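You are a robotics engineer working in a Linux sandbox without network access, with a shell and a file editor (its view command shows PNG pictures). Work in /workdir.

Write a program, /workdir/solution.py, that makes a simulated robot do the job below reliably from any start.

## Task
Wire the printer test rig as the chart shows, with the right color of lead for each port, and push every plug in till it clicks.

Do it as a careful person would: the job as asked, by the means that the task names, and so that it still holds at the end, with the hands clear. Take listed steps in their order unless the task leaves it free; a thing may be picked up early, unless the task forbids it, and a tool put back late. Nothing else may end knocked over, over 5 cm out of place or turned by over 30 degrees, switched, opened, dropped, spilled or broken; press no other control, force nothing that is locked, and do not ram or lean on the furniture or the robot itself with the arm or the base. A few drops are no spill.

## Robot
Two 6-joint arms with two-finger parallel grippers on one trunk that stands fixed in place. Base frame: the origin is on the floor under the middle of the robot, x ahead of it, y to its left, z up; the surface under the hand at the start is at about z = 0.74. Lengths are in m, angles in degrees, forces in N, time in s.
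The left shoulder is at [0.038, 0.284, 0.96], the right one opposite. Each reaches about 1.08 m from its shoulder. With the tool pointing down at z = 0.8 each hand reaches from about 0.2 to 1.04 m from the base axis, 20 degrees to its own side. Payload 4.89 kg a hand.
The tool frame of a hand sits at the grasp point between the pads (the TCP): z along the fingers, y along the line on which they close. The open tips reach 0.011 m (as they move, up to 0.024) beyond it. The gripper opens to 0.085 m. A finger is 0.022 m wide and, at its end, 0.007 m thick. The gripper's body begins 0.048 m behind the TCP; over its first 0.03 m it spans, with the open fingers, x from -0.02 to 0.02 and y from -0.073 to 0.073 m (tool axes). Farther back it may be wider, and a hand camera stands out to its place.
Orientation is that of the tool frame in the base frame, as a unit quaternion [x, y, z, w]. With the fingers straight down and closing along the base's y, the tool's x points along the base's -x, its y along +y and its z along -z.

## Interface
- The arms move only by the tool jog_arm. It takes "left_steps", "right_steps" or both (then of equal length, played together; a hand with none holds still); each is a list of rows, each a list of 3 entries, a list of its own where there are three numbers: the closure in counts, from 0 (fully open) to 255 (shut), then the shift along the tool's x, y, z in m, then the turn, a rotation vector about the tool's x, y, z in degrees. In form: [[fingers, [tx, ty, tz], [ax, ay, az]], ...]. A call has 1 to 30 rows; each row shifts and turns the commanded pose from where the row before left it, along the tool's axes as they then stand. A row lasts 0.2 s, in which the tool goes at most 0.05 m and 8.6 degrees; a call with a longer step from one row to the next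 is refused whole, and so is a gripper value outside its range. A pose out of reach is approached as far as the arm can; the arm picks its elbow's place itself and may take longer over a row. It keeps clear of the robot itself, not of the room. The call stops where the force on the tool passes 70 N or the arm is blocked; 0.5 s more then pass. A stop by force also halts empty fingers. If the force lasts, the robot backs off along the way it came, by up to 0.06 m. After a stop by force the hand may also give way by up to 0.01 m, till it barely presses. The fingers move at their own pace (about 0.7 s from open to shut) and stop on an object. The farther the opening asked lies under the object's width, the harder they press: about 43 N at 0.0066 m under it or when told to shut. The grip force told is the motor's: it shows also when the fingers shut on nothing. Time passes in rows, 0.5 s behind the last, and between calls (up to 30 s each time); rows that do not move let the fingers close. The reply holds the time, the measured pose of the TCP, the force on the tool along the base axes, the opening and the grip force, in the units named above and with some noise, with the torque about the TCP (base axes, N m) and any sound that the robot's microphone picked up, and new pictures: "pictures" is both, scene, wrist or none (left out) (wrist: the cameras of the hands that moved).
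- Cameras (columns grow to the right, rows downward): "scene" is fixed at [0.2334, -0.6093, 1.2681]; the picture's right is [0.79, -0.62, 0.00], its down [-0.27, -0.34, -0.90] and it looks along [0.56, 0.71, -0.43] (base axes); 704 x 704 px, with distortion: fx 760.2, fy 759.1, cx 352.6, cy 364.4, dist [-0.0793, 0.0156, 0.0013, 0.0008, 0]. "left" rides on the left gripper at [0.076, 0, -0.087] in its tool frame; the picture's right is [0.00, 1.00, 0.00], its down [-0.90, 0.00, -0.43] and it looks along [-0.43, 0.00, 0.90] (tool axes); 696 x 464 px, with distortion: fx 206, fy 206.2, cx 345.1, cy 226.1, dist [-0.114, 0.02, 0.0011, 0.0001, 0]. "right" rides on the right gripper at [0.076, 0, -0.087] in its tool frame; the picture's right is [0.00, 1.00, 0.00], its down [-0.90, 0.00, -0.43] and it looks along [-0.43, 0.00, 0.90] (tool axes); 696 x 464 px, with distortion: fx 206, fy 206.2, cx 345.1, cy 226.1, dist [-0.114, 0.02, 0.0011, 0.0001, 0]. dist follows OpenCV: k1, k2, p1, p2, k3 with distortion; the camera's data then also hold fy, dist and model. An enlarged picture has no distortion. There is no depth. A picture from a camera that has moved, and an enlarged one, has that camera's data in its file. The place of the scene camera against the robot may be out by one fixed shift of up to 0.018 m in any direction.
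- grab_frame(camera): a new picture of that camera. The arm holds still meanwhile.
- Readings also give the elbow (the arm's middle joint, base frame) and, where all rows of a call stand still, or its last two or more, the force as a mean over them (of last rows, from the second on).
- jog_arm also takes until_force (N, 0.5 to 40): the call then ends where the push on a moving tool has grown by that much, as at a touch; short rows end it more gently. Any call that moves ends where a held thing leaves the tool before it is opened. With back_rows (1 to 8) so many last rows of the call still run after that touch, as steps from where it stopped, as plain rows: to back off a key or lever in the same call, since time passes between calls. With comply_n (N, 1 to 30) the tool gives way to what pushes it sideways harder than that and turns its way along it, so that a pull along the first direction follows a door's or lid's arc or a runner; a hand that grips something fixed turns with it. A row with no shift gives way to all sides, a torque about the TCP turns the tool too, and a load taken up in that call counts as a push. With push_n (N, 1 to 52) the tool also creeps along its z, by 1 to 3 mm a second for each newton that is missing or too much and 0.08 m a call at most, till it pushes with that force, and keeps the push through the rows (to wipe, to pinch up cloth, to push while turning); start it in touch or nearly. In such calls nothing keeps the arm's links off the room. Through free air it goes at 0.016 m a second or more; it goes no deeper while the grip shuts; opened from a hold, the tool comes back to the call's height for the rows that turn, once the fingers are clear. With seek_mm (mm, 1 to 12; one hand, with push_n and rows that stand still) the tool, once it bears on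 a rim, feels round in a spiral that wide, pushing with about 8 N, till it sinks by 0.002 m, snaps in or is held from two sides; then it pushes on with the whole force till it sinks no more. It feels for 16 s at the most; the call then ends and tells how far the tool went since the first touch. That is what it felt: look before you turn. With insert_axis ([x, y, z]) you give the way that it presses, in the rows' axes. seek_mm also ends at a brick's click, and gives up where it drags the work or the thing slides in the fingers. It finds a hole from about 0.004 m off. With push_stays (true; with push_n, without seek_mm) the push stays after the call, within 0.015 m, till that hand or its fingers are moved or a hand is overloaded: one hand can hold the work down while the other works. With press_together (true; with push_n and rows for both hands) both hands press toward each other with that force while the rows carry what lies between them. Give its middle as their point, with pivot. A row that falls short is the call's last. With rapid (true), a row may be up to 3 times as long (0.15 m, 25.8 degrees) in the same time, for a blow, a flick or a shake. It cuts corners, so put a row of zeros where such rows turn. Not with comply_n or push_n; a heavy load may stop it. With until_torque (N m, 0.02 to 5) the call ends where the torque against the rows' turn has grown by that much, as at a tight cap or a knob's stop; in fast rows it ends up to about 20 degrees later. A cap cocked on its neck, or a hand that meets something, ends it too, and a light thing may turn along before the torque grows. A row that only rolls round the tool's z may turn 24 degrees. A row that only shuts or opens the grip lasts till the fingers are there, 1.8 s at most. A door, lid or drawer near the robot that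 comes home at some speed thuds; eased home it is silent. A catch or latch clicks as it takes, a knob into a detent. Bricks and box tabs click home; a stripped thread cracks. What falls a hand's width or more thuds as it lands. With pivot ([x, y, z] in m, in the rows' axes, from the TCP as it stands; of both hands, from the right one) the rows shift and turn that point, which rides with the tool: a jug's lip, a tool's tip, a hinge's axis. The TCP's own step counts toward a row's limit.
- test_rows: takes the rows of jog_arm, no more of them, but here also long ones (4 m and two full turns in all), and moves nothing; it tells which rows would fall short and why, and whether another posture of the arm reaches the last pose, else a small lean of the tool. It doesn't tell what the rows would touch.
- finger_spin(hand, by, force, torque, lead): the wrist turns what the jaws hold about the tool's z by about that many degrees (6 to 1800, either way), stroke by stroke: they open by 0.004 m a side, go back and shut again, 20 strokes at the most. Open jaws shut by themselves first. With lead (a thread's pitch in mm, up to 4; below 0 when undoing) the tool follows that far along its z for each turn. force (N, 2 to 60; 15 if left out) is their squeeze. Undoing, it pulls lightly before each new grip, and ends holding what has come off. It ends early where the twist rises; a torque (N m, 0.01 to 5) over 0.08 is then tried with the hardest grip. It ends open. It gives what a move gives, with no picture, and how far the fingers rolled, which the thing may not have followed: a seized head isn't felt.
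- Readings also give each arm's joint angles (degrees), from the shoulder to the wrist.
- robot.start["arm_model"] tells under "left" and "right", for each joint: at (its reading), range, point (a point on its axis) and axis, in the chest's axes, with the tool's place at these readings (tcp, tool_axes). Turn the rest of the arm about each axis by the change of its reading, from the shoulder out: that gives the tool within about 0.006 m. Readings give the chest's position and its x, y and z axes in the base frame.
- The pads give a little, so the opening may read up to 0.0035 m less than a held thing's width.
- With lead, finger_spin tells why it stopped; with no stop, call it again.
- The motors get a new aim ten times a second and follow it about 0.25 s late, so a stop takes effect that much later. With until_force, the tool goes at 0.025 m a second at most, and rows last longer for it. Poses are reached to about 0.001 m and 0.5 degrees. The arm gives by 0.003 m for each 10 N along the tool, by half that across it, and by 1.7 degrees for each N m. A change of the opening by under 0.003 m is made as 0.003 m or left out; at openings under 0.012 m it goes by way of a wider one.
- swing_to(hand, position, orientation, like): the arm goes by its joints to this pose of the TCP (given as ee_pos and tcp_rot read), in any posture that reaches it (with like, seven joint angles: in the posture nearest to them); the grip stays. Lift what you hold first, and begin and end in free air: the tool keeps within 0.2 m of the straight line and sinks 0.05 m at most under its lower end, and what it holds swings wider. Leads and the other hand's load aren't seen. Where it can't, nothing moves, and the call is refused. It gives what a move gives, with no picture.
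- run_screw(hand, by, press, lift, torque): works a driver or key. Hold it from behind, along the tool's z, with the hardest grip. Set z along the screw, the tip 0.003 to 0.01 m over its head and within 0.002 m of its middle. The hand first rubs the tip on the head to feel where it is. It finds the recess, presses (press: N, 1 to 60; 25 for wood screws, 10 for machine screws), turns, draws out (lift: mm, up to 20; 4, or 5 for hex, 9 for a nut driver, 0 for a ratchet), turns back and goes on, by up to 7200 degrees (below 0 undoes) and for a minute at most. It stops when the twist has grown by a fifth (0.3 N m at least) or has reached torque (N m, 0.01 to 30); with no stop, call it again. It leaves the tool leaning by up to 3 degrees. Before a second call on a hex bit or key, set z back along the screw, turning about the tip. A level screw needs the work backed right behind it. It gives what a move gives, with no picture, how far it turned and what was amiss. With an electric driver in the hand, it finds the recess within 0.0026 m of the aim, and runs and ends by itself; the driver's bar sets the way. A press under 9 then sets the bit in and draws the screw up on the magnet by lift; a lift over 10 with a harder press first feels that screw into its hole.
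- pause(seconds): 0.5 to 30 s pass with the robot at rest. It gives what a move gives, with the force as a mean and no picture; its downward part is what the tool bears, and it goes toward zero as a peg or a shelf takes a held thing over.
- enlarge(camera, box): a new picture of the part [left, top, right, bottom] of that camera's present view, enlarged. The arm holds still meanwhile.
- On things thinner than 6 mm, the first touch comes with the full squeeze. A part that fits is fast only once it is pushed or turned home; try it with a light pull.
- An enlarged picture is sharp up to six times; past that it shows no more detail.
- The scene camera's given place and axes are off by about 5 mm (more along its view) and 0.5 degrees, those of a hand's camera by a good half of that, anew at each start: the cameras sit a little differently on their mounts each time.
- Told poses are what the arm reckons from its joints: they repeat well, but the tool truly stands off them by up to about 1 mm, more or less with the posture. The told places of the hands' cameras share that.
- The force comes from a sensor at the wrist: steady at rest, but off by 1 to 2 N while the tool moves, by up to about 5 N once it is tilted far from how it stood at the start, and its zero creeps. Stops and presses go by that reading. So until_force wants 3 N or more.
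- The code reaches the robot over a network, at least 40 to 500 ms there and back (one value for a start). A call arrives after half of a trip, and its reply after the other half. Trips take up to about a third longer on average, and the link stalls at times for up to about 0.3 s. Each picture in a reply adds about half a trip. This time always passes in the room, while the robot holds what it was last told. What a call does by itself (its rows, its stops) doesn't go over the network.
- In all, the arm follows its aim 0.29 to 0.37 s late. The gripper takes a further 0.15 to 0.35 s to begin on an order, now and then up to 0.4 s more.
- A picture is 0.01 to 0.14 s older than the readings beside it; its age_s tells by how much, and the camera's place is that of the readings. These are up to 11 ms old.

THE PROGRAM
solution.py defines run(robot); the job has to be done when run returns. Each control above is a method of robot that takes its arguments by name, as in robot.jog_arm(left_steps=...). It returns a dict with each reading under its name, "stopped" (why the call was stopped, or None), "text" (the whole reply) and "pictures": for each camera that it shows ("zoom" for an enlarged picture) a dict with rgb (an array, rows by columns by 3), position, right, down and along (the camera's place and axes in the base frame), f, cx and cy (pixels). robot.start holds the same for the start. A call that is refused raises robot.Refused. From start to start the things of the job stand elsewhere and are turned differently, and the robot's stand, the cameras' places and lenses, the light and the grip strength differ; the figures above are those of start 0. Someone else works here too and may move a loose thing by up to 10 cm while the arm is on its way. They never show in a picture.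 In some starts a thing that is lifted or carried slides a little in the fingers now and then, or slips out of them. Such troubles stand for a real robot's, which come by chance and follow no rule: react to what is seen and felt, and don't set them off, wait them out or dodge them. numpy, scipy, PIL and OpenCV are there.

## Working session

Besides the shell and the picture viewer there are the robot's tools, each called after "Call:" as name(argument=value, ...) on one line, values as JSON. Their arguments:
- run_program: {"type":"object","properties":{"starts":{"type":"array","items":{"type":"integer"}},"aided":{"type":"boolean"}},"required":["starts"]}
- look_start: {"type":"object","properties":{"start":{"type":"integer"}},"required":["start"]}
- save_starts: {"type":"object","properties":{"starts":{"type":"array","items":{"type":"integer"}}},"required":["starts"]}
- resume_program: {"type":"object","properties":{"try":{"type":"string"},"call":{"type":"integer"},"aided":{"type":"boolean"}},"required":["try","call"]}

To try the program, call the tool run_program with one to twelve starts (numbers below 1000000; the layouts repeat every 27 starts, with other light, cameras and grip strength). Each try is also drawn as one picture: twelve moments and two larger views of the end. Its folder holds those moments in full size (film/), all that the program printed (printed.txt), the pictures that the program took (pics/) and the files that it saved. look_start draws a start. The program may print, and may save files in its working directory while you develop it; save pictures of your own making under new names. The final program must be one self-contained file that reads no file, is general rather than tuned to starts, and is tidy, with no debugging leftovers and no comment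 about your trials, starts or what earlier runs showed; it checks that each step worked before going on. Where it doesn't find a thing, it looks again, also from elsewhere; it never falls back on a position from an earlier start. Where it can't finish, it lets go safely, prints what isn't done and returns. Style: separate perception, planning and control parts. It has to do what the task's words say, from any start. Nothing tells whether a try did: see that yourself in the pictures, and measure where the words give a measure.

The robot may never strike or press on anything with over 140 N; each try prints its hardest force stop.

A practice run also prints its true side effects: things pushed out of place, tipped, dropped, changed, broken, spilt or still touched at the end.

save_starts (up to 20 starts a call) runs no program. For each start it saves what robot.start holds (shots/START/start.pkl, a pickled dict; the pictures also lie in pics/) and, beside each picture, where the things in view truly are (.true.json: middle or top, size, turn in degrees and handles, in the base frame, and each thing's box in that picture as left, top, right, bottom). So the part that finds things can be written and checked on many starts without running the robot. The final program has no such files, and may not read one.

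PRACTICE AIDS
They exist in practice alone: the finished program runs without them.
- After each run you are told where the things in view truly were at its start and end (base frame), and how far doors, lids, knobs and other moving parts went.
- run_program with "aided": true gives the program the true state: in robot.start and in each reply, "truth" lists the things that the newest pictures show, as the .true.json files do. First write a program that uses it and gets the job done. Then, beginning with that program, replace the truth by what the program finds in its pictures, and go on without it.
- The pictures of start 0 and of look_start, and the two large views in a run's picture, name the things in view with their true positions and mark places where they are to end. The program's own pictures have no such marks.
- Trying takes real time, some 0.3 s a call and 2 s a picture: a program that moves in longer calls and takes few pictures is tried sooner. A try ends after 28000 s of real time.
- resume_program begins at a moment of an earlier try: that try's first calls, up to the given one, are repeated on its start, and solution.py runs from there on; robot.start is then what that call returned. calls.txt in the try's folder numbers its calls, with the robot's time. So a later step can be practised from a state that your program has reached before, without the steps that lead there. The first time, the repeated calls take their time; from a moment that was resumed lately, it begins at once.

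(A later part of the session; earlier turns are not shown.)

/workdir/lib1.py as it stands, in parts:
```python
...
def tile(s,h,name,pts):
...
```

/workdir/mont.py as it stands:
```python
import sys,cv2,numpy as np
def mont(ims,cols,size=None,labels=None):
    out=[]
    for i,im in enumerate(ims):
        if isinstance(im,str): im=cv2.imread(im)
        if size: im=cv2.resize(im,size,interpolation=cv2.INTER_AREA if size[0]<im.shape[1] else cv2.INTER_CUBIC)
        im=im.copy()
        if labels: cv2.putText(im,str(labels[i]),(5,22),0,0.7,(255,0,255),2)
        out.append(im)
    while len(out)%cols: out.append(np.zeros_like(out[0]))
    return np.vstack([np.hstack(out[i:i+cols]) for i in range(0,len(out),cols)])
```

View /workdir/start0/pics/000_scene.png

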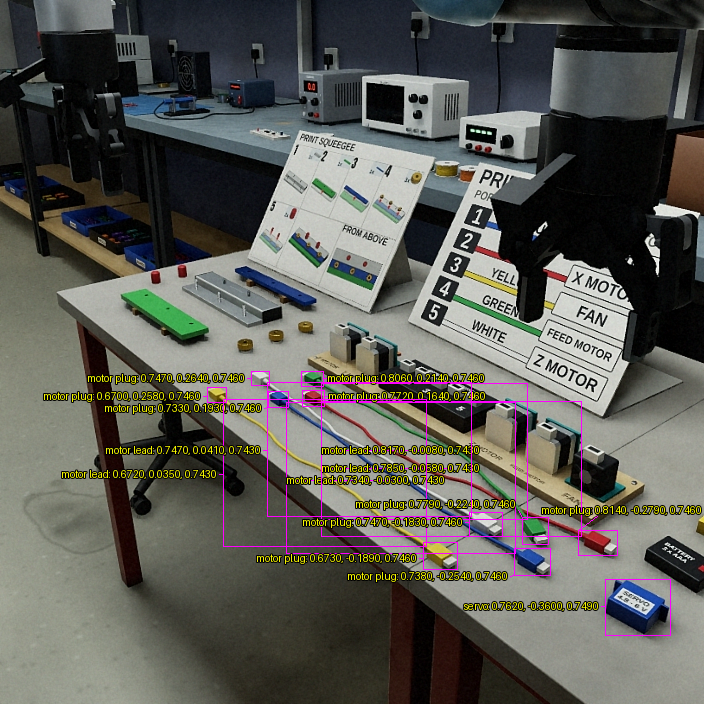

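```bash
cd /workdir; python -c "
from mont import *
ims=[]
for k in (1,2,3,4):
    ims+= [f'runs/007_start{k}/oleft.png',f'runs/007_start{k}/oright.png',f'runs/007_start{k}/chart.png']
cv2.imwrite('v/a.png',mont(ims,3,(640,424)))
"; sed -n '/^def run/,$p' runs/006_start0/solution.py
```

```text
def run(robot):
    r=B(robot)
    k=0
    plugs={}
    for li,sl,sr,off in [(2,3,'F',[0,0]),(3,4,'E',[0.002,0]),(1,'X',2,[-0.003,0.001]),(0,'Y',1,[0.001,0.003]),(4,5,'Z',[0,0])]:
        r.mv(left=([0.75,0.25,1.0],DOWN),right=([0.75,-0.25,1.0],DOWN))
        r.pic('left',f'o{k}',[120,40,570,340])
        for h,idx in [('left',3*li+1),('right',3*li+2)]:
            T=robot.grab_frame(camera=h)['truth']
            t0=robot.start['truth'][idx]
            t=min([t for t in T if t['name']=='motor plug'],key=lambda t:np.linalg.norm(np.array(t['centre'])-t0['centre']))
            print(t0,t)
            y=np.radians(t['yaw']); a=np.array([-np.sin(y),np.cos(y),0]); o=np.array(t['centre'])+0.0105*a
            p,Rm=tool_for(o,a,UP)
            r.g[h]=180
            r.mv(**{h:(p+0.1*UP,Rm)})
            r.mv(**{h:(p+0.02*UP,Rm)})
            r.sync(h)
            r.mv(**{h:(p,Rm)},step=0.005,opts=dict(until_force=6))
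            r.grip(h,255)
            r.mv(**{h:(p+0.04*UP-0.01*a,Rm)},step=0.02)
            r.mv(**{h:(p+0.08*UP-0.04*a,Rz(-90*SG[h])@DOWN)},step=0.02)
            r.zoom('scene',f'p{k}{h}a',[0.8,0.,0.8],300)
        yl,yr=SOCK[sl][1],SOCK[sr][1]; ym=(yl+yr)/2
        r.mv(**{h:([0.72,ym+SG[h]*0.15,0.98],Rz(-45*SG[h])@DOWN) for h in SG},step=0.02,ang=5)
        r.zoom('scene',f'p{k}b',[0.8,0.,0.9],300)
        _,Rm=tool_for(np.zeros(3),-UP,np.array([-1.,0,0]))
        r.mv(**{h:([0.76,ym+SG[h]*0.125,0.98],Rm) for h in SG},step=0.02,ang=5)
        r.zoom('scene',f'p{k}c',[0.8,0.,0.9],300)
        for h,s in [('left',sl),('right',sr)]:
            S=np.array(SOCK[s])+[off[0],off[1],0]
            p,Rm=tool_for(S,-UP,np.array([-1.,0,0]))
            if h=='left':
                r.mv(left=(p+0.12*UP,Rm),right=(np.array([0.85,yl-0.25,0.95]),Rm),step=0.02)
            else:
                r.mv(right=(p+0.10*UP,Rm),step=0.02)
            r.mv(**{h:(p+0.014*UP,Rm)},step=0.015)
            r.sync(h)
            r.mv(**{h:(p+0.012*UP,Rm)},step=0.01)
            r.zoom(h,f'p{k}{h}d',S+0.01*UP,58)
            t=r.last['time']
            r.jog(h,[[255,[0,0,0],[0,0,0]]],push_n=26,seek_mm=5,insert_axis=(Rm.T@-UP).tolist())
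            print('SEEK',r.last['time']-t,np.array(r.last[h+'_ee_pos'])-p,r.last[h+'_wrist_force'],r.last[h+'_moment'],r.last['stopped'],extra(r.last))
            r.sync(h)
            print(r.last[h+'_wrist_force'])
            r.zoom(h,f'p{k}{h}f',S+0.01*UP,58)
            r.grip(h,180)
            r.sync(h)
            q,Q=r.pose(h)
            r.mv(**{h:(q-0.05*Q[:,2],Q)},step=0.015)
            r.mv(**{h:(q+[-0.15,0,0.15],Q)})
            r.mv(**{h:([0.65,0.35*SG[h],1.0],Q)})
        r.pic('left',f'p{k}g')
        k+=1
    r.mv(left=([0.75,0.05,1.05],DOWN),right=([0.45,-0.25,1.1],DOWN))
    r.pic('left',f'o{k}',[120,40,570,340])
    r.zoom('scene',f'end',[0.9,0.,0.8],220)
```

View /workdir/v/a.png

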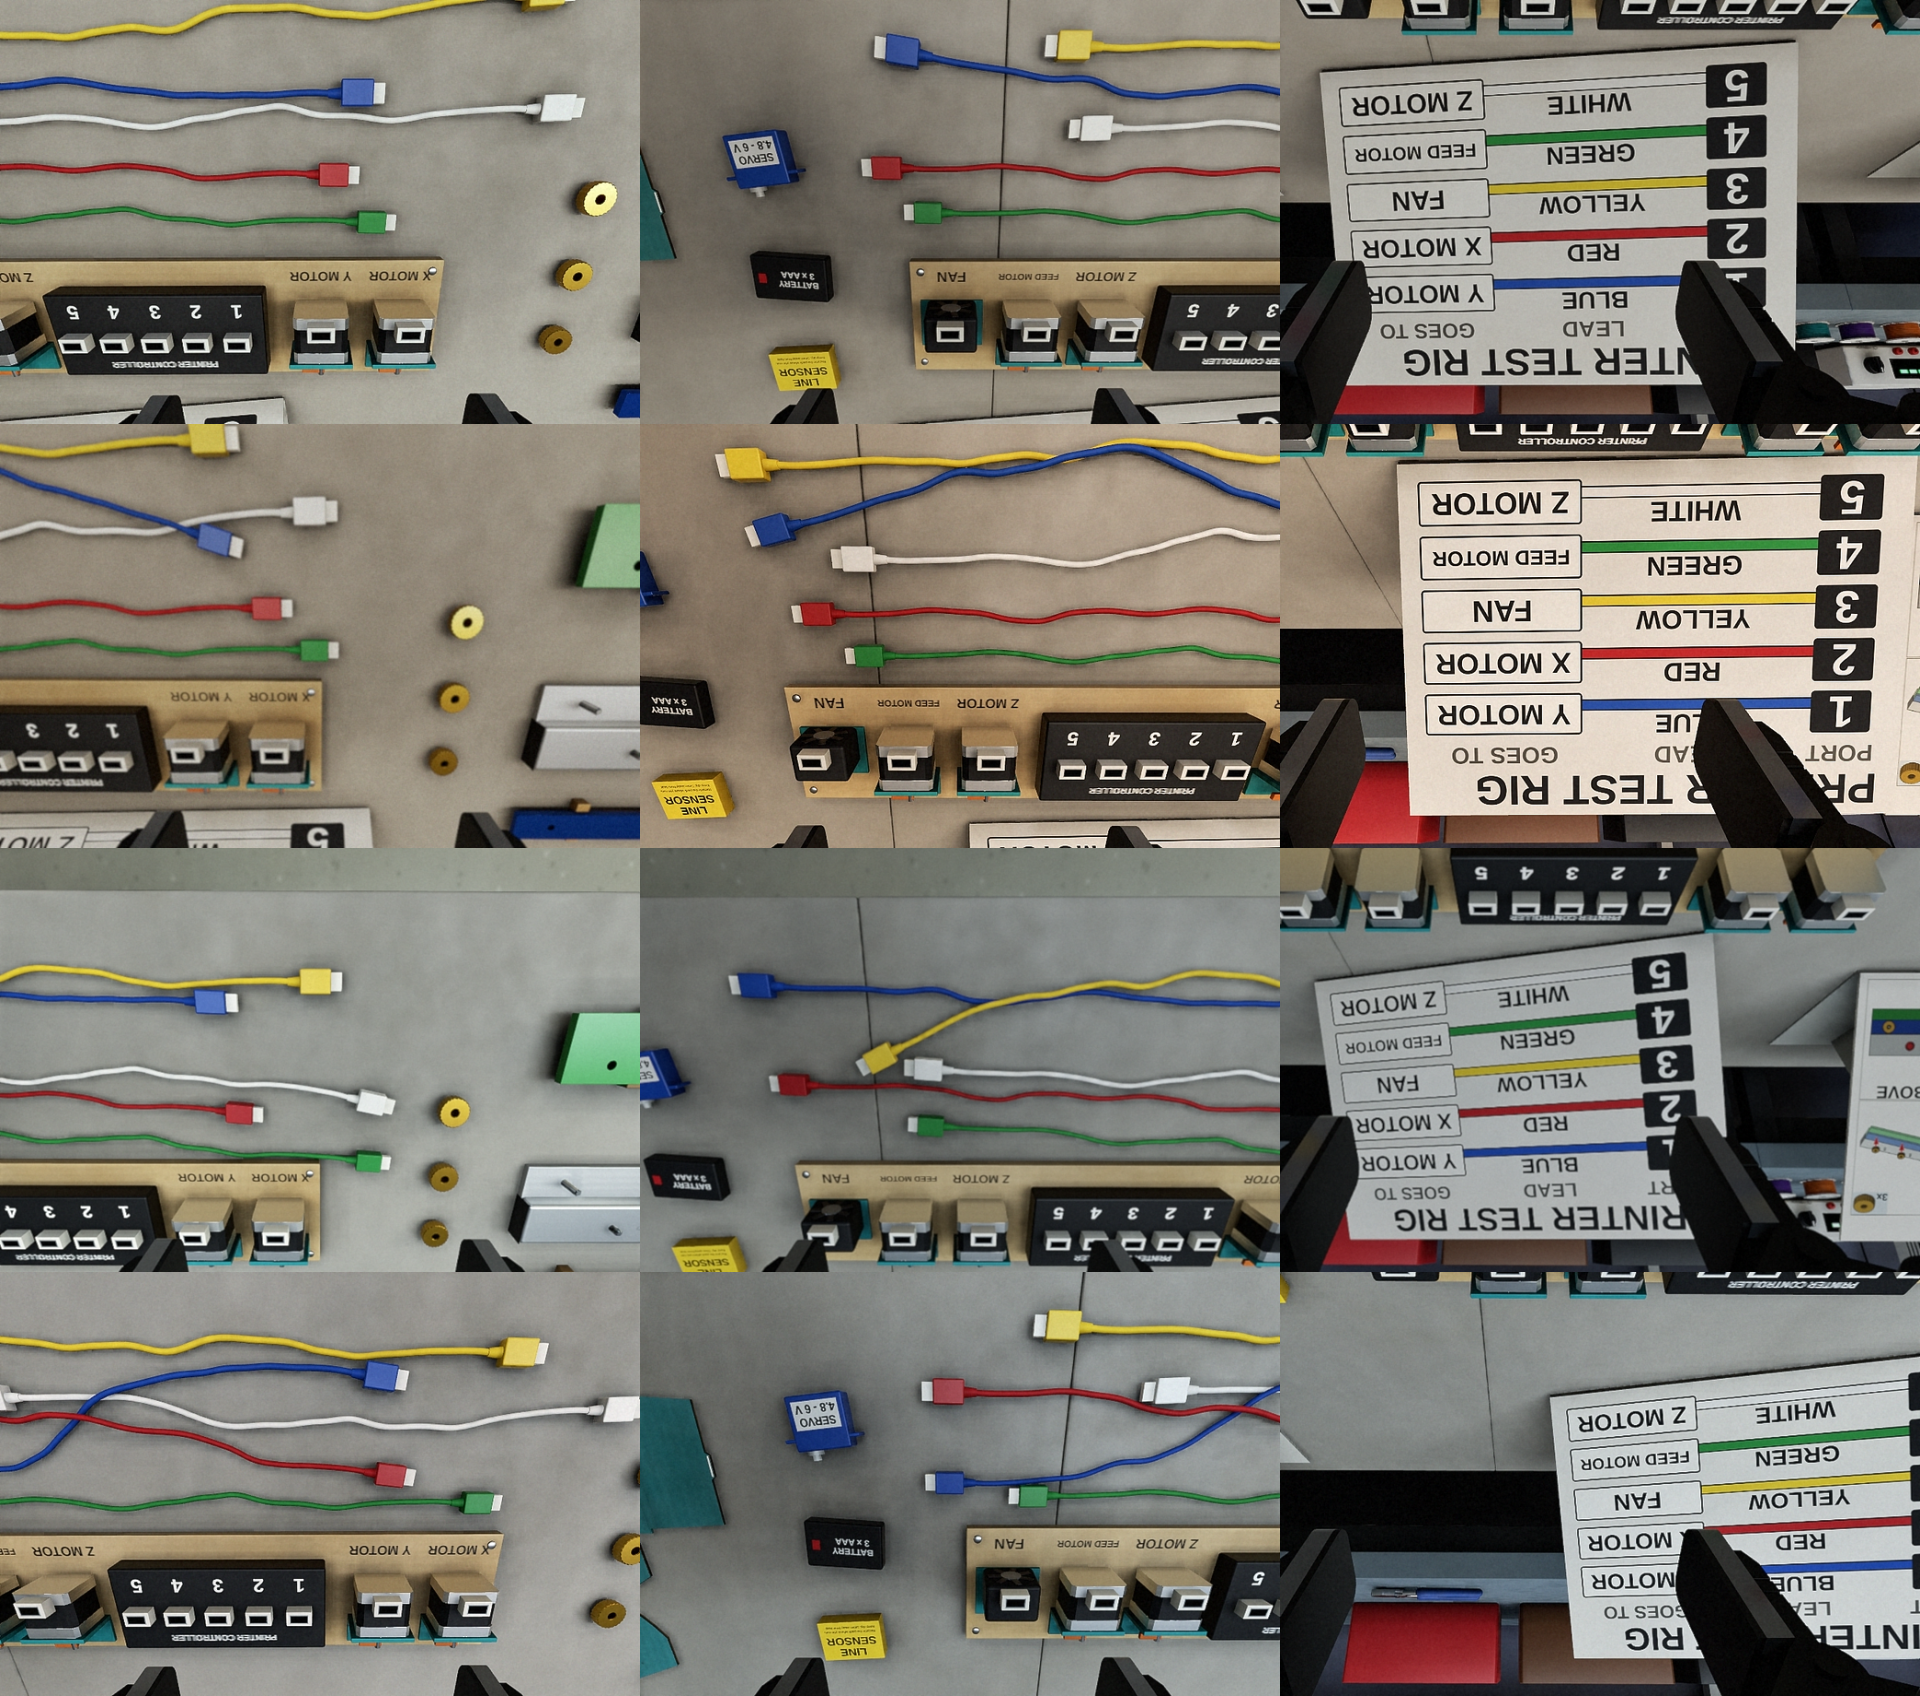

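```bash
cd /workdir; python -c "
from mont import *
ims=['runs/004_start0/v0.png','runs/004_start0/v3.png','runs/004_start0/v7.png','runs/005_start0/p0a.png','runs/005_start0/p0b.png','runs/006_start0/p0leftd.png','runs/006_start0/p4leftd.png','runs/006_start0/p4rightd.png','runs/006_start0/p2rightf.png']
cv2.imwrite('v/a.png',mont(ims,3,(640,424)))
"; python -c "
import pickle
s=pickle.load(open('/workdir/shots/3/start.pkl','rb'))
print(s.keys()); print({k:v for k,v in s['pictures']['left'].items() if k!='rgb'}); print(s['arm_model']['right'])"
```

```text
dict_keys(['stopped', 'text', 'time', 'left_ee_pos', 'left_tcp_rot', 'left_wrist_force', 'left_moment', 'left_opening', 'left_gripper_force', 'left_joint angles', 'left_elbow', 'right_ee_pos', 'right_tcp_rot', 'right_wrist_force', 'right_moment', 'right_opening', 'right_gripper_force', 'right_joint angles', 'right_elbow', 'chest position', 'chest axes', 'pictures', 'arm_model'])
{'position': array([0.4525, 0.1848, 1.1396]), 'right': array([ 8.e-04,  1.e+00, -8.e-04]), 'down': array([ 9.033e-01, -4.000e-04,  4.290e-01]), 'along': array([ 0.429 , -0.001 , -0.9033]), 'f': 206.0, 'cx': 345.1, 'cy': 226.1, 'fy': 206.2, 'dist': array([-1.14e-01,  2.00e-02,  1.10e-03,  1.00e-04,  0.00e+00]), 'model': 'radial', 'age_s': 0.023}
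{'at': [-8.37, 10.49, 0.0, 84.11, 94.66, 90.14, -8.44], 'range': [[-170.0, 170.0], [-95.0, 112.0], [0.0, 0.0], [2.0, 164.0], [-66.0, 273.0], [-170.0, 170.0], [-175.0, 175.0]], 'point': [[0.06, -0.42, 0.0], [0.0801, -0.2835, 0.0], [0.0801, -0.2835, 0.0], [0.1376, -0.4243, 0.4179], [0.5242, -0.4812, 0.3864], [0.5427, -0.3556, 0.3864], [0.6417, -0.3704, 0.2865]], 'axis': [[0.0, 0.0, 1.0], [0.1455, 0.9894, 0.0], [0.0, 0.0, 0.0], [0.1455, 0.9894, 0.0], [-0.1455, -0.9894, 0.0], [-0.9894, 0.1455, -0.0009], [0.0006, -0.0026, -1.0]], 'slides': [False, False, False, False, False, False, False], 'tcp': [0.6417, -0.3707, 0.1445], 'tool_axes': [[-1.0, -0.0012, -0.0006], [-0.0012, 1.0, -0.0026], [0.0006, -0.0026, -1.0]]}
```

View /workdir/v/a.png

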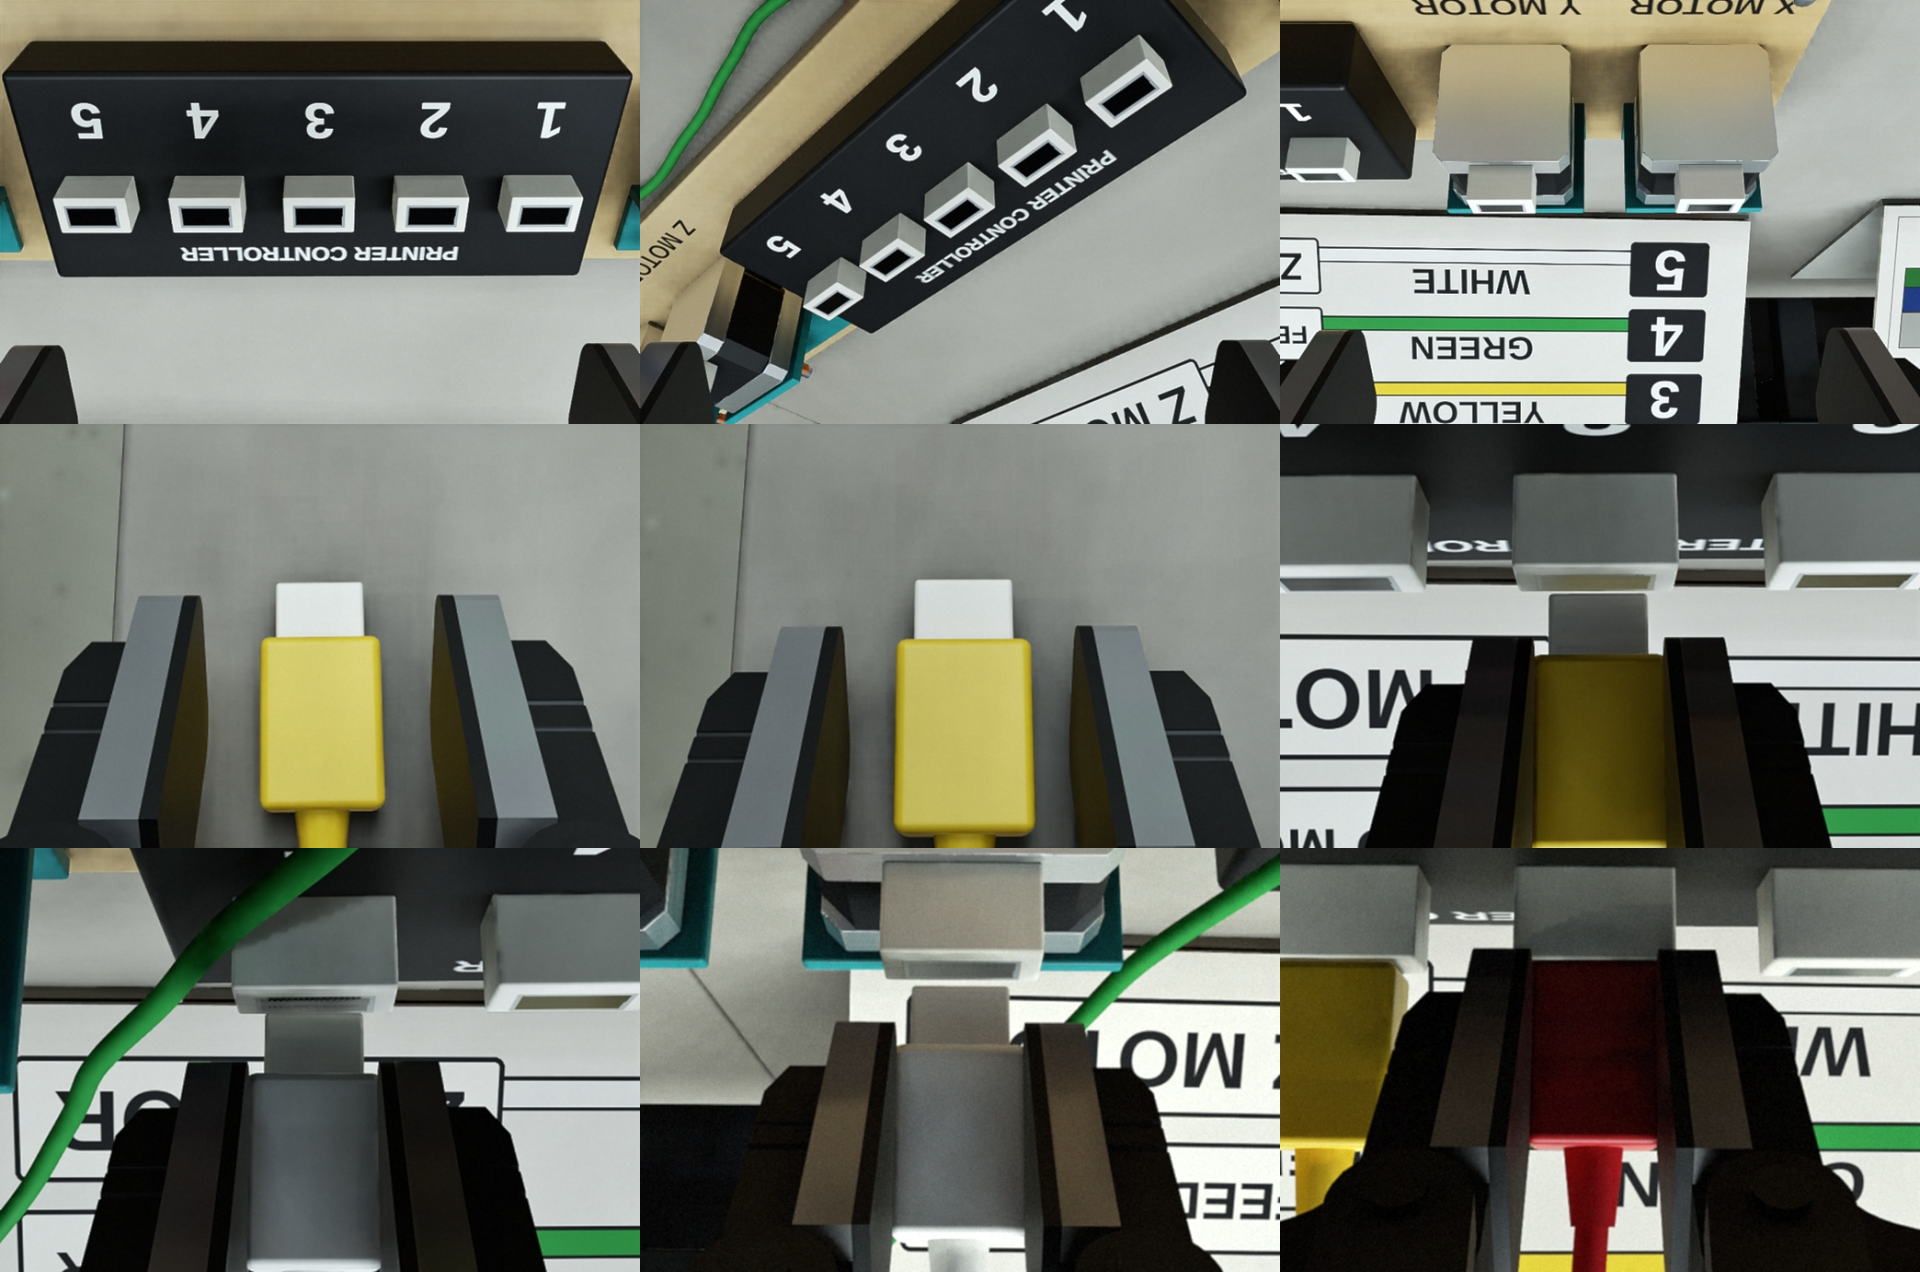

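```bash
mkdir -p /workdir/src && cd /workdir/src && cat > a_geom.py <<'EOF'
"""Wires the printer test rig as its chart shows.

The hand cameras find the rig, read the chart and find the leads. Each lead is
taken by both plugs, one in each hand, and the plugs are pushed home in turn.
Lengths are in m, forces in N, angles in degrees; poses are 4 x 4 matrices.
"""
from dataclasses import dataclass

import cv2
import numpy as np
from scipy.optimize import least_squares, linear_sum_assignment
from scipy.spatial.transform import Rotation

# ----------------------------------------------------------------------------
# Geometry and the shapes of the parts
# ----------------------------------------------------------------------------

HANDS = ("left", "right")
SIDE = {"left": 1, "right": -1}
OTHER = {"left": "right", "right": "left"}
X, Y, Z = np.eye(3)
TOOL_DOWN = np.diag([-1.0, 1.0, -1.0])
TABLE_HEIGHT = 0.74

# The rig's frame lies on the table under the middle port, x towards its back.
SOCKETS = np.array([[0.0, y, 0.048] for y in (0.064, 0.032, 0.0, -0.032, -0.064)]
                   + [[-0.017, y, 0.066] for y in (0.195, 0.130, -0.130, -0.195, -0.260)])
PORTS, DEVICES = range(5), range(5, 10)
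SOCKET_SIZE, SOCKET_HOLE = (0.013, 0.020), (0.0066, 0.0136)
RIG_BLOCKS = ([(-0.059, 0.045, -0.294, 0.229, 0.012), (-0.038, 0.032, -0.084, 0.084, 0.036)]
              + [(-0.030, 0.030, y - 0.022, y + 0.022, 0.054) for y in SOCKETS[5:, 1]]
              + [(x - 0.007, x + 0.007, y - 0.010, y + 0.010, z) for x, y, z in SOCKETS])

# A plug's frame lies in the middle of its body's front, x towards the tip, z out of a flat side.
PLUG_LENGTH, PLUG_WIDTH, PLUG_THICKNESS = 0.024, 0.016, 0.012
TONGUE_LENGTH, TONGUE_WIDTH, TONGUE_THICKNESS = 0.008, 0.0125, 0.006
CORD_WIDTH, CORD_LENGTH = 0.0045, 0.41


def frame(axes=np.eye(3), origin=(0.0, 0.0, 0.0)):
    pose = np.eye(4)
    pose[:3, :3], pose[:3, 3] = axes, origin
    return pose


def turn(axis, degrees):
    return Rotation.from_rotvec(np.asarray(axis) * degrees, degrees=True).as_matrix()


def turn_vector(axes):
    return Rotation.from_matrix(axes).as_rotvec(degrees=True)


def nudge(values):
    """The pose for a shift and a rotation vector (radians), given as six numbers."""
    return frame(Rotation.from_rotvec(values[3:6]).as_matrix(), values[:3])


def shifted(pose, shift):
    return frame(pose[:3, :3], pose[:3, 3] + shift)


def place(pose, points):
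    return np.asarray(points, float) @ pose[:3, :3].T + pose[:3, 3]


def inverse(pose):
    return np.linalg.inv(pose)


def distance(a, b):
    return float(np.linalg.norm(a[:3, 3] - b[:3, 3]))


def heading(pose):
    return float(np.degrees(np.arctan2(pose[1, 0], pose[0, 0])))


def wrapped(degrees):
    return (degrees + 180) % 360 - 180


def corners(xs, ys, zs):
    return np.array([[x, y, z] for x in xs for y in ys for z in zs], float)


def tool_axes(yaw=0.0, tilt=0.0):
    """Fingers down, then tilted forward, then turned about the vertical."""
    return turn(Z, yaw) @ turn(Y, -tilt) @ TOOL_DOWN

EOF
cat > b_view.py <<'EOF'

# ----------------------------------------------------------------------------
# Perception: pictures
# ----------------------------------------------------------------------------

HUES = {"red": 355, "yellow": 52, "green": 135, "blue": 222}
COLOURS = (*HUES, "white")


def camera_pose(picture):
    return frame(np.stack([picture[k] for k in ("right", "down", "along")], 1), picture["position"])


class Grid:
    """A raster on a plane: rows run along the plane's x, columns along its y."""

    def __init__(self, plane, xs, ys, step):
        self.plane, self.step = plane, step
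        self.low = np.array([xs[0], ys[0]])
        self.shape = (int(round((xs[1] - xs[0]) / step)) + 1, int(round((ys[1] - ys[0]) / step)) + 1)

    def points(self, cells):
        flat = np.asarray(cells, float) * self.step + self.low
        return place(self.plane, np.concatenate([flat, np.zeros_like(flat[..., :1])], -1))

    def cells(self, points):
        return (place(inverse(self.plane), points)[..., :2] - self.low) / self.step

    def outline(self):
        return self.points(corners((0, self.shape[0] - 1), (0, self.shape[1] - 1), (0,))[:, :2])

    def fill(self, image, points, value):
        hull = cv2.convexHull(np.round(self.cells(points)[:, ::-1]).astype(np.int32))
        cv2.fillConvexPoly(image, hull, value)


class View:
    """An undistorted picture; mount is the camera's true pose against its told one."""

    def __init__(self, picture, mount):
        self.rgb = np.ascontiguousarray(picture["rgb"])
        self.lens = np.array([[picture["f"], 0, picture["cx"]], [0, picture["f"], picture["cy"]], [0, 0, 1.0]])
        self.told, self.mount = camera_pose(picture), mount

    @property
    def pose(self):
        return self.told @ self.mount

    def project(self, points, mount=None):
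        pose = self.pose if mount is None else self.told @ mount
        rays = place(inverse(pose), points) @ self.lens.T
        return rays[..., :2] / np.maximum(rays[..., 2:], 1e-6)

    def rays(self, pixels):
        pixels = np.asarray(pixels, float)
        rays = np.concatenate([pixels, np.ones_like(pixels[..., :1])], -1) @ np.linalg.inv(self.lens).T
        return rays @ self.pose[:3, :3].T

    def shows(self, points, margin=2):
        pixels = self.project(points)
        return bool(np.all(pixels > margin) and np.all(pixels < np.array(self.rgb.shape[1::-1]) - margin))

    def rectify(self, grid):
        """The picture as it lies on the grid's plane, and where it covers the grid."""
        local = inverse(self.pose) @ grid.plane
        warp = self.lens @ np.stack([local[:3, 1] * grid.step, local[:3, 0] * grid.step,
                                     place(local, [*grid.low, 0.0])], 1)
        flags = cv2.INTER_LINEAR | cv2.WARP_INVERSE_MAP
        image = cv2.warpPerspective(self.rgb, warp, grid.shape[::-1], flags=flags, borderMode=cv2.BORDER_REPLICATE)
        seen = cv2.warpPerspective(np.full(self.rgb.shape[:2], 255, np.uint8), warp, grid.shape[::-1], flags=flags)
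        return image, seen == 255


def grey(rgb):
    return cv2.cvtColor(rgb, cv2.COLOR_RGB2GRAY).astype(np.float32)


def disc(size):
    size = int(round(size)) | 1
    return cv2.getStructuringElement(cv2.MORPH_ELLIPSE, (size, size))


def ramp(values, low, high):
    return np.clip((values - low) / (high - low), 0, 1)


def tints(balanced):
    """How well each pixel of a white-balanced image fits each hue, from 0 to 1."""
    hue, saturation, value = cv2.split(cv2.cvtColor(balanced.astype(np.float32), cv2.COLOR_RGB2HSV))
    vivid = ramp(saturation, 0.2, 0.4) * ramp(value, 0.1, 0.2)
    return {name: vivid * ramp(np.abs(wrapped(hue - middle)), 30, 18) for name, middle in HUES.items()}


def peak(scores):
    """The highest score and its (row, column), to a fraction of a cell."""
    spot = np.array(np.unravel_index(np.argmax(scores), scores.shape))
    fine = spot.astype(float)
    for axis, step in enumerate(np.eye(2, dtype=int)):
        if 0 < spot[axis] < scores.shape[axis] - 1:
            a, b, c = (float(scores[tuple(spot + k * step)]) for k in (-1, 0, 1))
            fine[axis] += 0.5 * (a - c) / min(a - 2 * b + c, -1e-9)
    return float(scores[tuple(spot)]), fine

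EOF
cat > c_rig.py <<'EOF'

# ----------------------------------------------------------------------------
# Perception: the rig
# ----------------------------------------------------------------------------

def socket_scores(view, grid):
    """For each cell, how much it looks like the middle of an empty socket's top."""
    half = (np.array(SOCKET_SIZE) / 2 / grid.step).astype(int) - 1
    along_x, along_y = (ramp(np.abs(np.arange(-n, n + 1)) * grid.step, hole / 2 + 0.0005, hole / 2 - 0.0005)
                        for n, hole in zip(half, SOCKET_HOLE))
    pattern = (1 - np.outer(along_x, along_y)).astype(np.float32)
    image, seen = view.rectify(grid)
    scores = cv2.matchTemplate(grey(image), pattern, cv2.TM_CCOEFF_NORMED)
    scores = np.pad(np.nan_to_num(scores), [(n, n) for n in half])
    return scores * cv2.erode(seen.astype(np.uint8), np.ones(pattern.shape, np.uint8))


def find_rig(views):
    """The rig's rough pose, by a vote of all that looks like a socket; None if it isn't in view."""
    pool, votes = 4, {}
    for height in set(SOCKETS[:, 2]):
        grid = Grid(frame(origin=Z * (TABLE_HEIGHT + height)), (0.5, 1.15), (-0.6, 0.6), 0.0008)
        scores = np.max([socket_scores(view, grid) for view in views], 0)
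        scores = cv2.dilate(ramp(scores, 0.5, 0.8).astype(np.float32), disc(11))
        votes[height] = cv2.blur(scores, (7, 7))[::pool, ::pool]
    best = (0.0, None)
    for yaw in np.arange(-20, 20.1, 1.0):
        total = 0
        for x, y, height in SOCKETS @ turn(Z, yaw).T:
            shift = np.array([[1, 0, -y / grid.step / pool], [0, 1, -x / grid.step / pool]])
            total = total + cv2.warpAffine(votes[height], shift, votes[height].shape[::-1])
        score, cell = peak(total)
        if score > best[0]:
            best = (score, frame(turn(Z, yaw), [*grid.points(cell * pool)[:2], TABLE_HEIGHT]))
    return best[1] if best[0] > 6.0 else None


def sight_sockets(view, rig, reach):
    """The empty sockets that a view shows near where they should be, as (view, index, pixel)."""
    sights = []
    for index, socket in enumerate(SOCKETS):
        top = rig @ frame(origin=socket)
        if view.shows([top[:3, 3]]):
            span = [(-size / 2 - reach, size / 2 + reach) for size in SOCKET_SIZE]
            grid = Grid(top, *span, 0.00025)
            score, cell = peak(socket_scores(view, grid))
            if score > 0.75:
                sights.append((view, index, view.project(grid.points(cell))))
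    return sights


def calibrate(views, rig):
    """Fits the camera's mount and the rig's pose to one hand's views: (mount, rig), or None."""
    def unpack(values):
        return nudge(values), rig @ frame(turn(Z, np.degrees(values[9])), values[6:9])

    def misses(values):
        mount, pose = unpack(values)
        points = place(pose, SOCKETS)
        errors = [(view.project(points[index], mount) - pixel) / view.lens[0, 0]
                  * np.linalg.norm(points[index] - view.told[:3, 3]) / 0.0002 for view, index, pixel in sights]
        return np.concatenate(errors + [values[:3] / 0.003, values[3:6] / 0.006, values[8:9] / 0.002])

    values = np.zeros(10)
    for reach in (0.010, 0.003):
        sights = [sight for view in views for sight in sight_sockets(view, unpack(values)[1], reach)]
        if len(sights) < 12:
            return None
        fit = least_squares(misses, values, loss="soft_l1", x_scale=0.001)
        values = fit.x
        for view in views:
            view.mount = unpack(values)[0]
    return unpack(values) if np.median(np.abs(fit.fun)) < 2.5 else None

EOF
cd /workdir && cat > build.py <<'EOF'
import glob,sys
s=''.join(open(f).read() for f in sorted(glob.glob('/workdir/src/[a-y]_*.py'))).rstrip()+'\n'
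open('/workdir/sol.py','w').write(s)
if len(sys.argv)>1:
    extra=''.join(open('/workdir/src/'+f).read() for f in sys.argv[1:] if f!='clean')
    open('/workdir/solution.py','w').write(s+extra)
EOF
python build.py && cat > t1.py <<'EOF'
from sol import *
import pickle,time
np.set_printoptions(precision=4,suppress=True,linewidth=200)
for k in range(1,13):
    vs=[View(pickle.load(open(f'runs/007_start{k}/o{h}.pkl','rb'))[0],np.eye(4)) for h in HANDS]
    t=time.time(); rig=find_rig(vs)
    print(k,None if rig is None else (rig[:3,3],heading(rig)),round(time.time()-t,2),[len(sight_sockets(v,rig,0.01)) for v in vs])
vs=[View(pickle.load(open(f'runs/004_start0/v{k}.pkl','rb'))[0],np.eye(4)) for k in range(10)]
t=time.time(); m,r=calibrate(vs,frame(origin=[0.89,0.045,0.74])); print(m,r,time.time()-t,np.load('cal0.npy')[:9])
EOF
python t1.py
```

```text
Traceback (most recent call last):
  File "/workdir/t1.py", line 6, in <module>
    t=time.time(); rig=find_rig(vs)
                       ~~~~~~~~^^^^
  File "/workdir/sol.py", line 224, in find_rig
    total = total + cv2.warpAffine(votes[height], shift, votes[height].shape[::-1])
                                   ~~~~~^^^^^^^^
KeyError: np.float64(0.047999999999999994)
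```

```bash
cd /workdir && python - <<'EOF'
s=open('src/c_rig.py').read()
s=s.replace("for x, y, height in SOCKETS @ turn(Z, yaw).T:","for (x, y, _), height in zip(SOCKETS @ turn(Z, yaw).T, SOCKETS[:, 2]):")
open('src/c_rig.py','w').write(s)
EOF
python build.py; python t1.py
```

```text
1 (array([0.8436, 0.0887, 0.74  ]), 0.0) 0.38 [7, 5]
2 (array([ 0.845 , -0.0077,  0.74  ]), 0.0) 0.36 [5, 8]
3 (array([ 0.8922, -0.0109,  0.74  ]), 0.0) 0.36 [5, 6]
4 (array([0.8441, 0.1384, 0.74  ]), -1.0) 0.36 [8, 4]
5 (array([ 0.8446, -0.0083,  0.74  ]), 0.0) 0.36 [5, 8]
6 (array([0.8446, 0.0395, 0.74  ]), 0.0) 0.35 [7, 7]
7 (array([0.8433, 0.0886, 0.74  ]), 1.0) 0.35 [7, 6]
8 (array([ 0.8965, -0.0612,  0.74  ]), 1.0) 0.35 [4, 8]
9 (array([0.8938, 0.0875, 0.74  ]), 0.0) 0.35 [6, 5]
10 (array([0.8443, 0.0906, 0.74  ]), 0.0) 0.36 [7, 5]
11 (array([0.8976, 0.0382, 0.74  ]), -1.0) 0.35 [7, 6]
12 (array([0.895 , 0.0889, 0.74  ]), 0.0) 0.36 [6, 5]
[[ 1.     -0.0021  0.0027  0.0008]
 [ 0.0021  1.      0.0048 -0.0028]
 [-0.0027 -0.0048  1.      0.0016]
 [ 0.      0.      0.      1.    ]] [[ 1.     -0.0003  0.      0.8945]
 [ 0.0003  1.      0.      0.0401]
 [ 0.      0.      1.      0.7408]
 [ 0.      0.      0.      1.    ]] 0.24662494659423828 [ 0.0005 -0.0034  0.0023 -0.0048  0.0041  0.0021  0.006   0.0132 -0.0077]
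```

```bash
cd /workdir && cat > src/d_chart.py <<'EOF'

# ----------------------------------------------------------------------------
# Perception: the chart
# ----------------------------------------------------------------------------

def framed_patches(mask, elongation):
    """The outlines of a mask's four-cornered patches that have something written in them."""
    contours, tree = cv2.findContours(mask.astype(np.uint8), cv2.RETR_CCOMP, cv2.CHAIN_APPROX_NONE)
    patches = []
    for contour, links in zip(contours, tree[0] if contours else []):
        if links[3] < 0 <= links[2] and cv2.contourArea(contour) > 200:
            sides = sorted(cv2.minAreaRect(contour)[1])
            hull = cv2.convexHull(contour)
            if (elongation[0] < sides[1] / sides[0] < elongation[1]
                    and cv2.contourArea(contour) > 0.85 * cv2.contourArea(hull) > 0.6 * sides[0] * sides[1]):
                patches.append(hull[:, 0].astype(np.float32))
    return patches


def middle_of(outline):
    moments = cv2.moments(outline)
    return np.array([moments["m10"], moments["m01"]]) / moments["m00"]


def column_of(patches, count):
    """So many patches of like size that follow each other evenly down the picture, or None."""
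    if len(patches) < count:
        return None
    middles = np.array([middle_of(patch) for patch in patches])
    areas = np.array([cv2.contourArea(patch) for patch in patches])
    for first, start in enumerate(middles):
        for end in middles:
            step = (end - start) / (count - 1)
            if step[1] > abs(step[0]):
                gaps = np.linalg.norm(start + np.arange(count)[:, None, None] * step - middles, axis=2)
                chosen = gaps.argmin(1)
                if (gaps.min(1).max() < 0.4 * np.linalg.norm(step) and len(set(chosen)) == count
                        and np.abs(np.log(areas[chosen] / areas[first])).max() < 0.8):
                    return [patches[index] for index in chosen]
    return None


def find_chart(view):
    """The outlines of the chart's number tiles and of its name boxes, row by row, or None."""
    image = cv2.GaussianBlur(grey(view.rgb), (0, 0), 0.6)
    paper = cv2.morphologyEx(image, cv2.MORPH_CLOSE, np.ones((9, 9), np.uint8))
    boxes = column_of(framed_patches(image > 0.85 * paper, (1.8, 6.0)), len(PORTS))
    if boxes is None:
        return None
    white = np.median([paper[int(v), int(u)] for u, v in map(middle_of, boxes)])
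    dark = cv2.morphologyEx((image < 0.5 * white).astype(np.uint8), cv2.MORPH_OPEN, np.ones((3, 3), np.uint8))
    tiles = column_of(framed_patches(dark, (1.0, 2.2)), len(PORTS))
    return None if tiles is None else (tiles, boxes)


def chart_plane(view, tiles, boxes):
    """The chart's plane at an assumed size, x up the sheet and y to its left."""
    rays = view.rays([middle_of(patch) for patch in (tiles[0], boxes[0], boxes[-1], tiles[-1])])
    depths = np.abs(np.linalg.svd((rays * [[1], [-1], [1], [-1]]).T)[2][-1])
    a, b, c, d = view.pose[:3, 3] + rays * (0.3 * depths / depths.mean())[:, None]
    left, up = a - b, d - a
    left *= np.sign(left[1]) / np.linalg.norm(left)
    up -= left * (up @ left)
    up *= np.sign(up[2]) / np.linalg.norm(up)
    return frame(np.stack([up, left, np.cross(up, left)], 1), (a + b + c + d) / 4)


def on_plane(view, plane, pixels):
    rays, eye = view.rays(pixels), view.pose[:3, 3]
    return eye + rays * ((plane[:3, 3] - eye) @ plane[:3, 2] / (rays @ plane[:3, 2]))[..., None]


def lettering(view, plane, outline, sign):
    """What is written inside an outline, cut out as bright ink; sign is -1 for dark print."""
    spots = place(inverse(plane), on_plane(view, plane, outline))
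    low, high = spots.min(0), spots.max(0)
    rim = 0.09 * (high[0] - low[0])
    grid = Grid(plane, (low[0] + rim, high[0] - rim), (low[1] + rim, high[1] - rim), rim / 6)
    ink = sign * grey(view.rectify(grid)[0])
    ink = ramp(ink, np.percentile(ink, 30), np.percentile(ink, 99)).astype(np.float32)
    rows, columns = np.nonzero(ink[3:-3, 3:-3] > 0.6)
    return ink[rows.min():rows.max() + 7, columns.min():columns.max() + 7]


def likeness(word, print_):
    """How well a cut-out word matches some part of a piece of print, at any size."""
    largest = min(np.array(print_.shape) / word.shape) * 0.98
    best = (-1.0, None, None)
    for scale in largest * 0.96 ** np.arange(24):
        pattern = cv2.resize(word, None, fx=scale, fy=scale, interpolation=cv2.INTER_AREA)
        score, cell = peak(cv2.matchTemplate(print_, pattern, cv2.TM_CCOEFF_NORMED))
        if score > best[0]:
            best = (score, pattern, np.float32([[1, 0, cell[1]], [0, 1, cell[0]]]))
    try:
        return cv2.findTransformECC(best[1], print_, best[2], cv2.MOTION_AFFINE,
                                    (cv2.TERM_CRITERIA_COUNT | cv2.TERM_CRITERIA_EPS, 25, 1e-4), None, 3)[0]
    except cv2.error:
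        return best[0]


def pair_off(scores):
    """The column for each row, or None unless this pairing clearly beats every exchange."""
    columns = linear_sum_assignment(-scores)[1]
    paired = scores[:, columns]
    own = np.diag(paired)
    lead = own[:, None] + own - paired - paired.T + np.eye(len(own))
    return columns if own.min() > 0.6 and lead.min() > 0.02 else None


def label_grid(rig, socket):
    """Where a socket's number or name is printed on the rig."""
    y = SOCKETS[socket, 1]
    if socket in PORTS:
        return Grid(rig @ frame(origin=(-0.025, y, 0.036)), (-0.010, 0.010), (-0.012, 0.012), 0.0004)
    return Grid(rig @ frame(origin=(-0.046, y, 0.012)), (-0.009, 0.009), (-0.031, 0.031), 0.00025)


def read_label(view, rig, socket):
    return grey(view.rectify(label_grid(rig, socket))[0]) * (1 if socket in PORTS else -1)


def bar_colours(view, tile, box):
    """How well the bar between a number tile and its name box fits each colour."""
    start, end = middle_of(tile), middle_of(box)
    across = np.array([0, np.ptp(tile[:, 1])]) * np.linspace(-0.4, 0.4, 25)[:, None, None]
    spots = (start + np.linspace(0.2, 0.6, 30)[:, None] * (end - start) + across).astype(np.float32)
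    strip = cv2.remap(view.rgb, spots[..., 0], spots[..., 1], cv2.INTER_LINEAR).astype(np.float32)
    paper = np.median(strip.reshape(-1, 3), 0)
    scores = [float(np.median(tint.max(0))) for tint in tints(strip / paper).values()]
    return scores + [1 - max(scores)]


def read_chart(view, labels):
    """{colour: (port, device socket)}, by matching the chart's print to the rig's labels; or None."""
    found = find_chart(view)
    if found is None:
        return None
    plane = chart_plane(view, *found)
    pairings = [pair_off(np.array([bar_colours(view, *row) for row in zip(*found)]))]
    for outlines, sockets, sign in zip(found, (PORTS, DEVICES), (1, -1)):
        words = [lettering(view, plane, outline, sign) for outline in outlines]
        pairings.append(pair_off(np.array([[likeness(word, labels[s]) for s in sockets] for word in words])))
    if any(pairing is None for pairing in pairings):
        return None
    return {COLOURS[colour]: (PORTS[port], DEVICES[device]) for colour, port, device in zip(*pairings)}

EOF
python build.py && cat > t2.py <<'EOF'
import sol
from sol import *
import pickle,time
np.set_printoptions(precision=2,suppress=True,linewidth=200)
po=sol.pair_off
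def p2(s):
    c=linear_sum_assignment(-s)[1]; p=s[:,c]; o=np.diag(p); print('  ',c,o,(o[:,None]+o-p-p.T+np.eye(5)).min().round(3)); return po(s)
sol.pair_off=p2
for k in range(1,13):
    vs=[View(pickle.load(open(f'runs/007_start{k}/o{h}.pkl','rb'))[0],np.eye(4)) for h in HANDS]
    rig=find_rig(vs)
    labels=[read_label(min(vs,key=lambda v:abs(v.pose[1,3]-place(rig,SOCKETS[s])[1])),rig,s) for s in range(10)]
    v=View(pickle.load(open(f'runs/007_start{k}/chart.pkl','rb'))[0],np.eye(4))
    t=time.time(); print(k,read_chart(v,labels),time.time()-t)
EOF
python t2.py
```

```text
1 None 0.00980067253112793
2 None 0.011913776397705078
3 None 0.009666919708251953
4 None 0.010165691375732422
5 None 0.012053966522216797
6 None 0.010683536529541016
7 None 0.010199546813964844
8 None 0.008538484573364258
9 None 0.009691238403320312
10 None 0.00644683837890625
11 None 0.010269403457641602
12 None 0.00743556022644043
```

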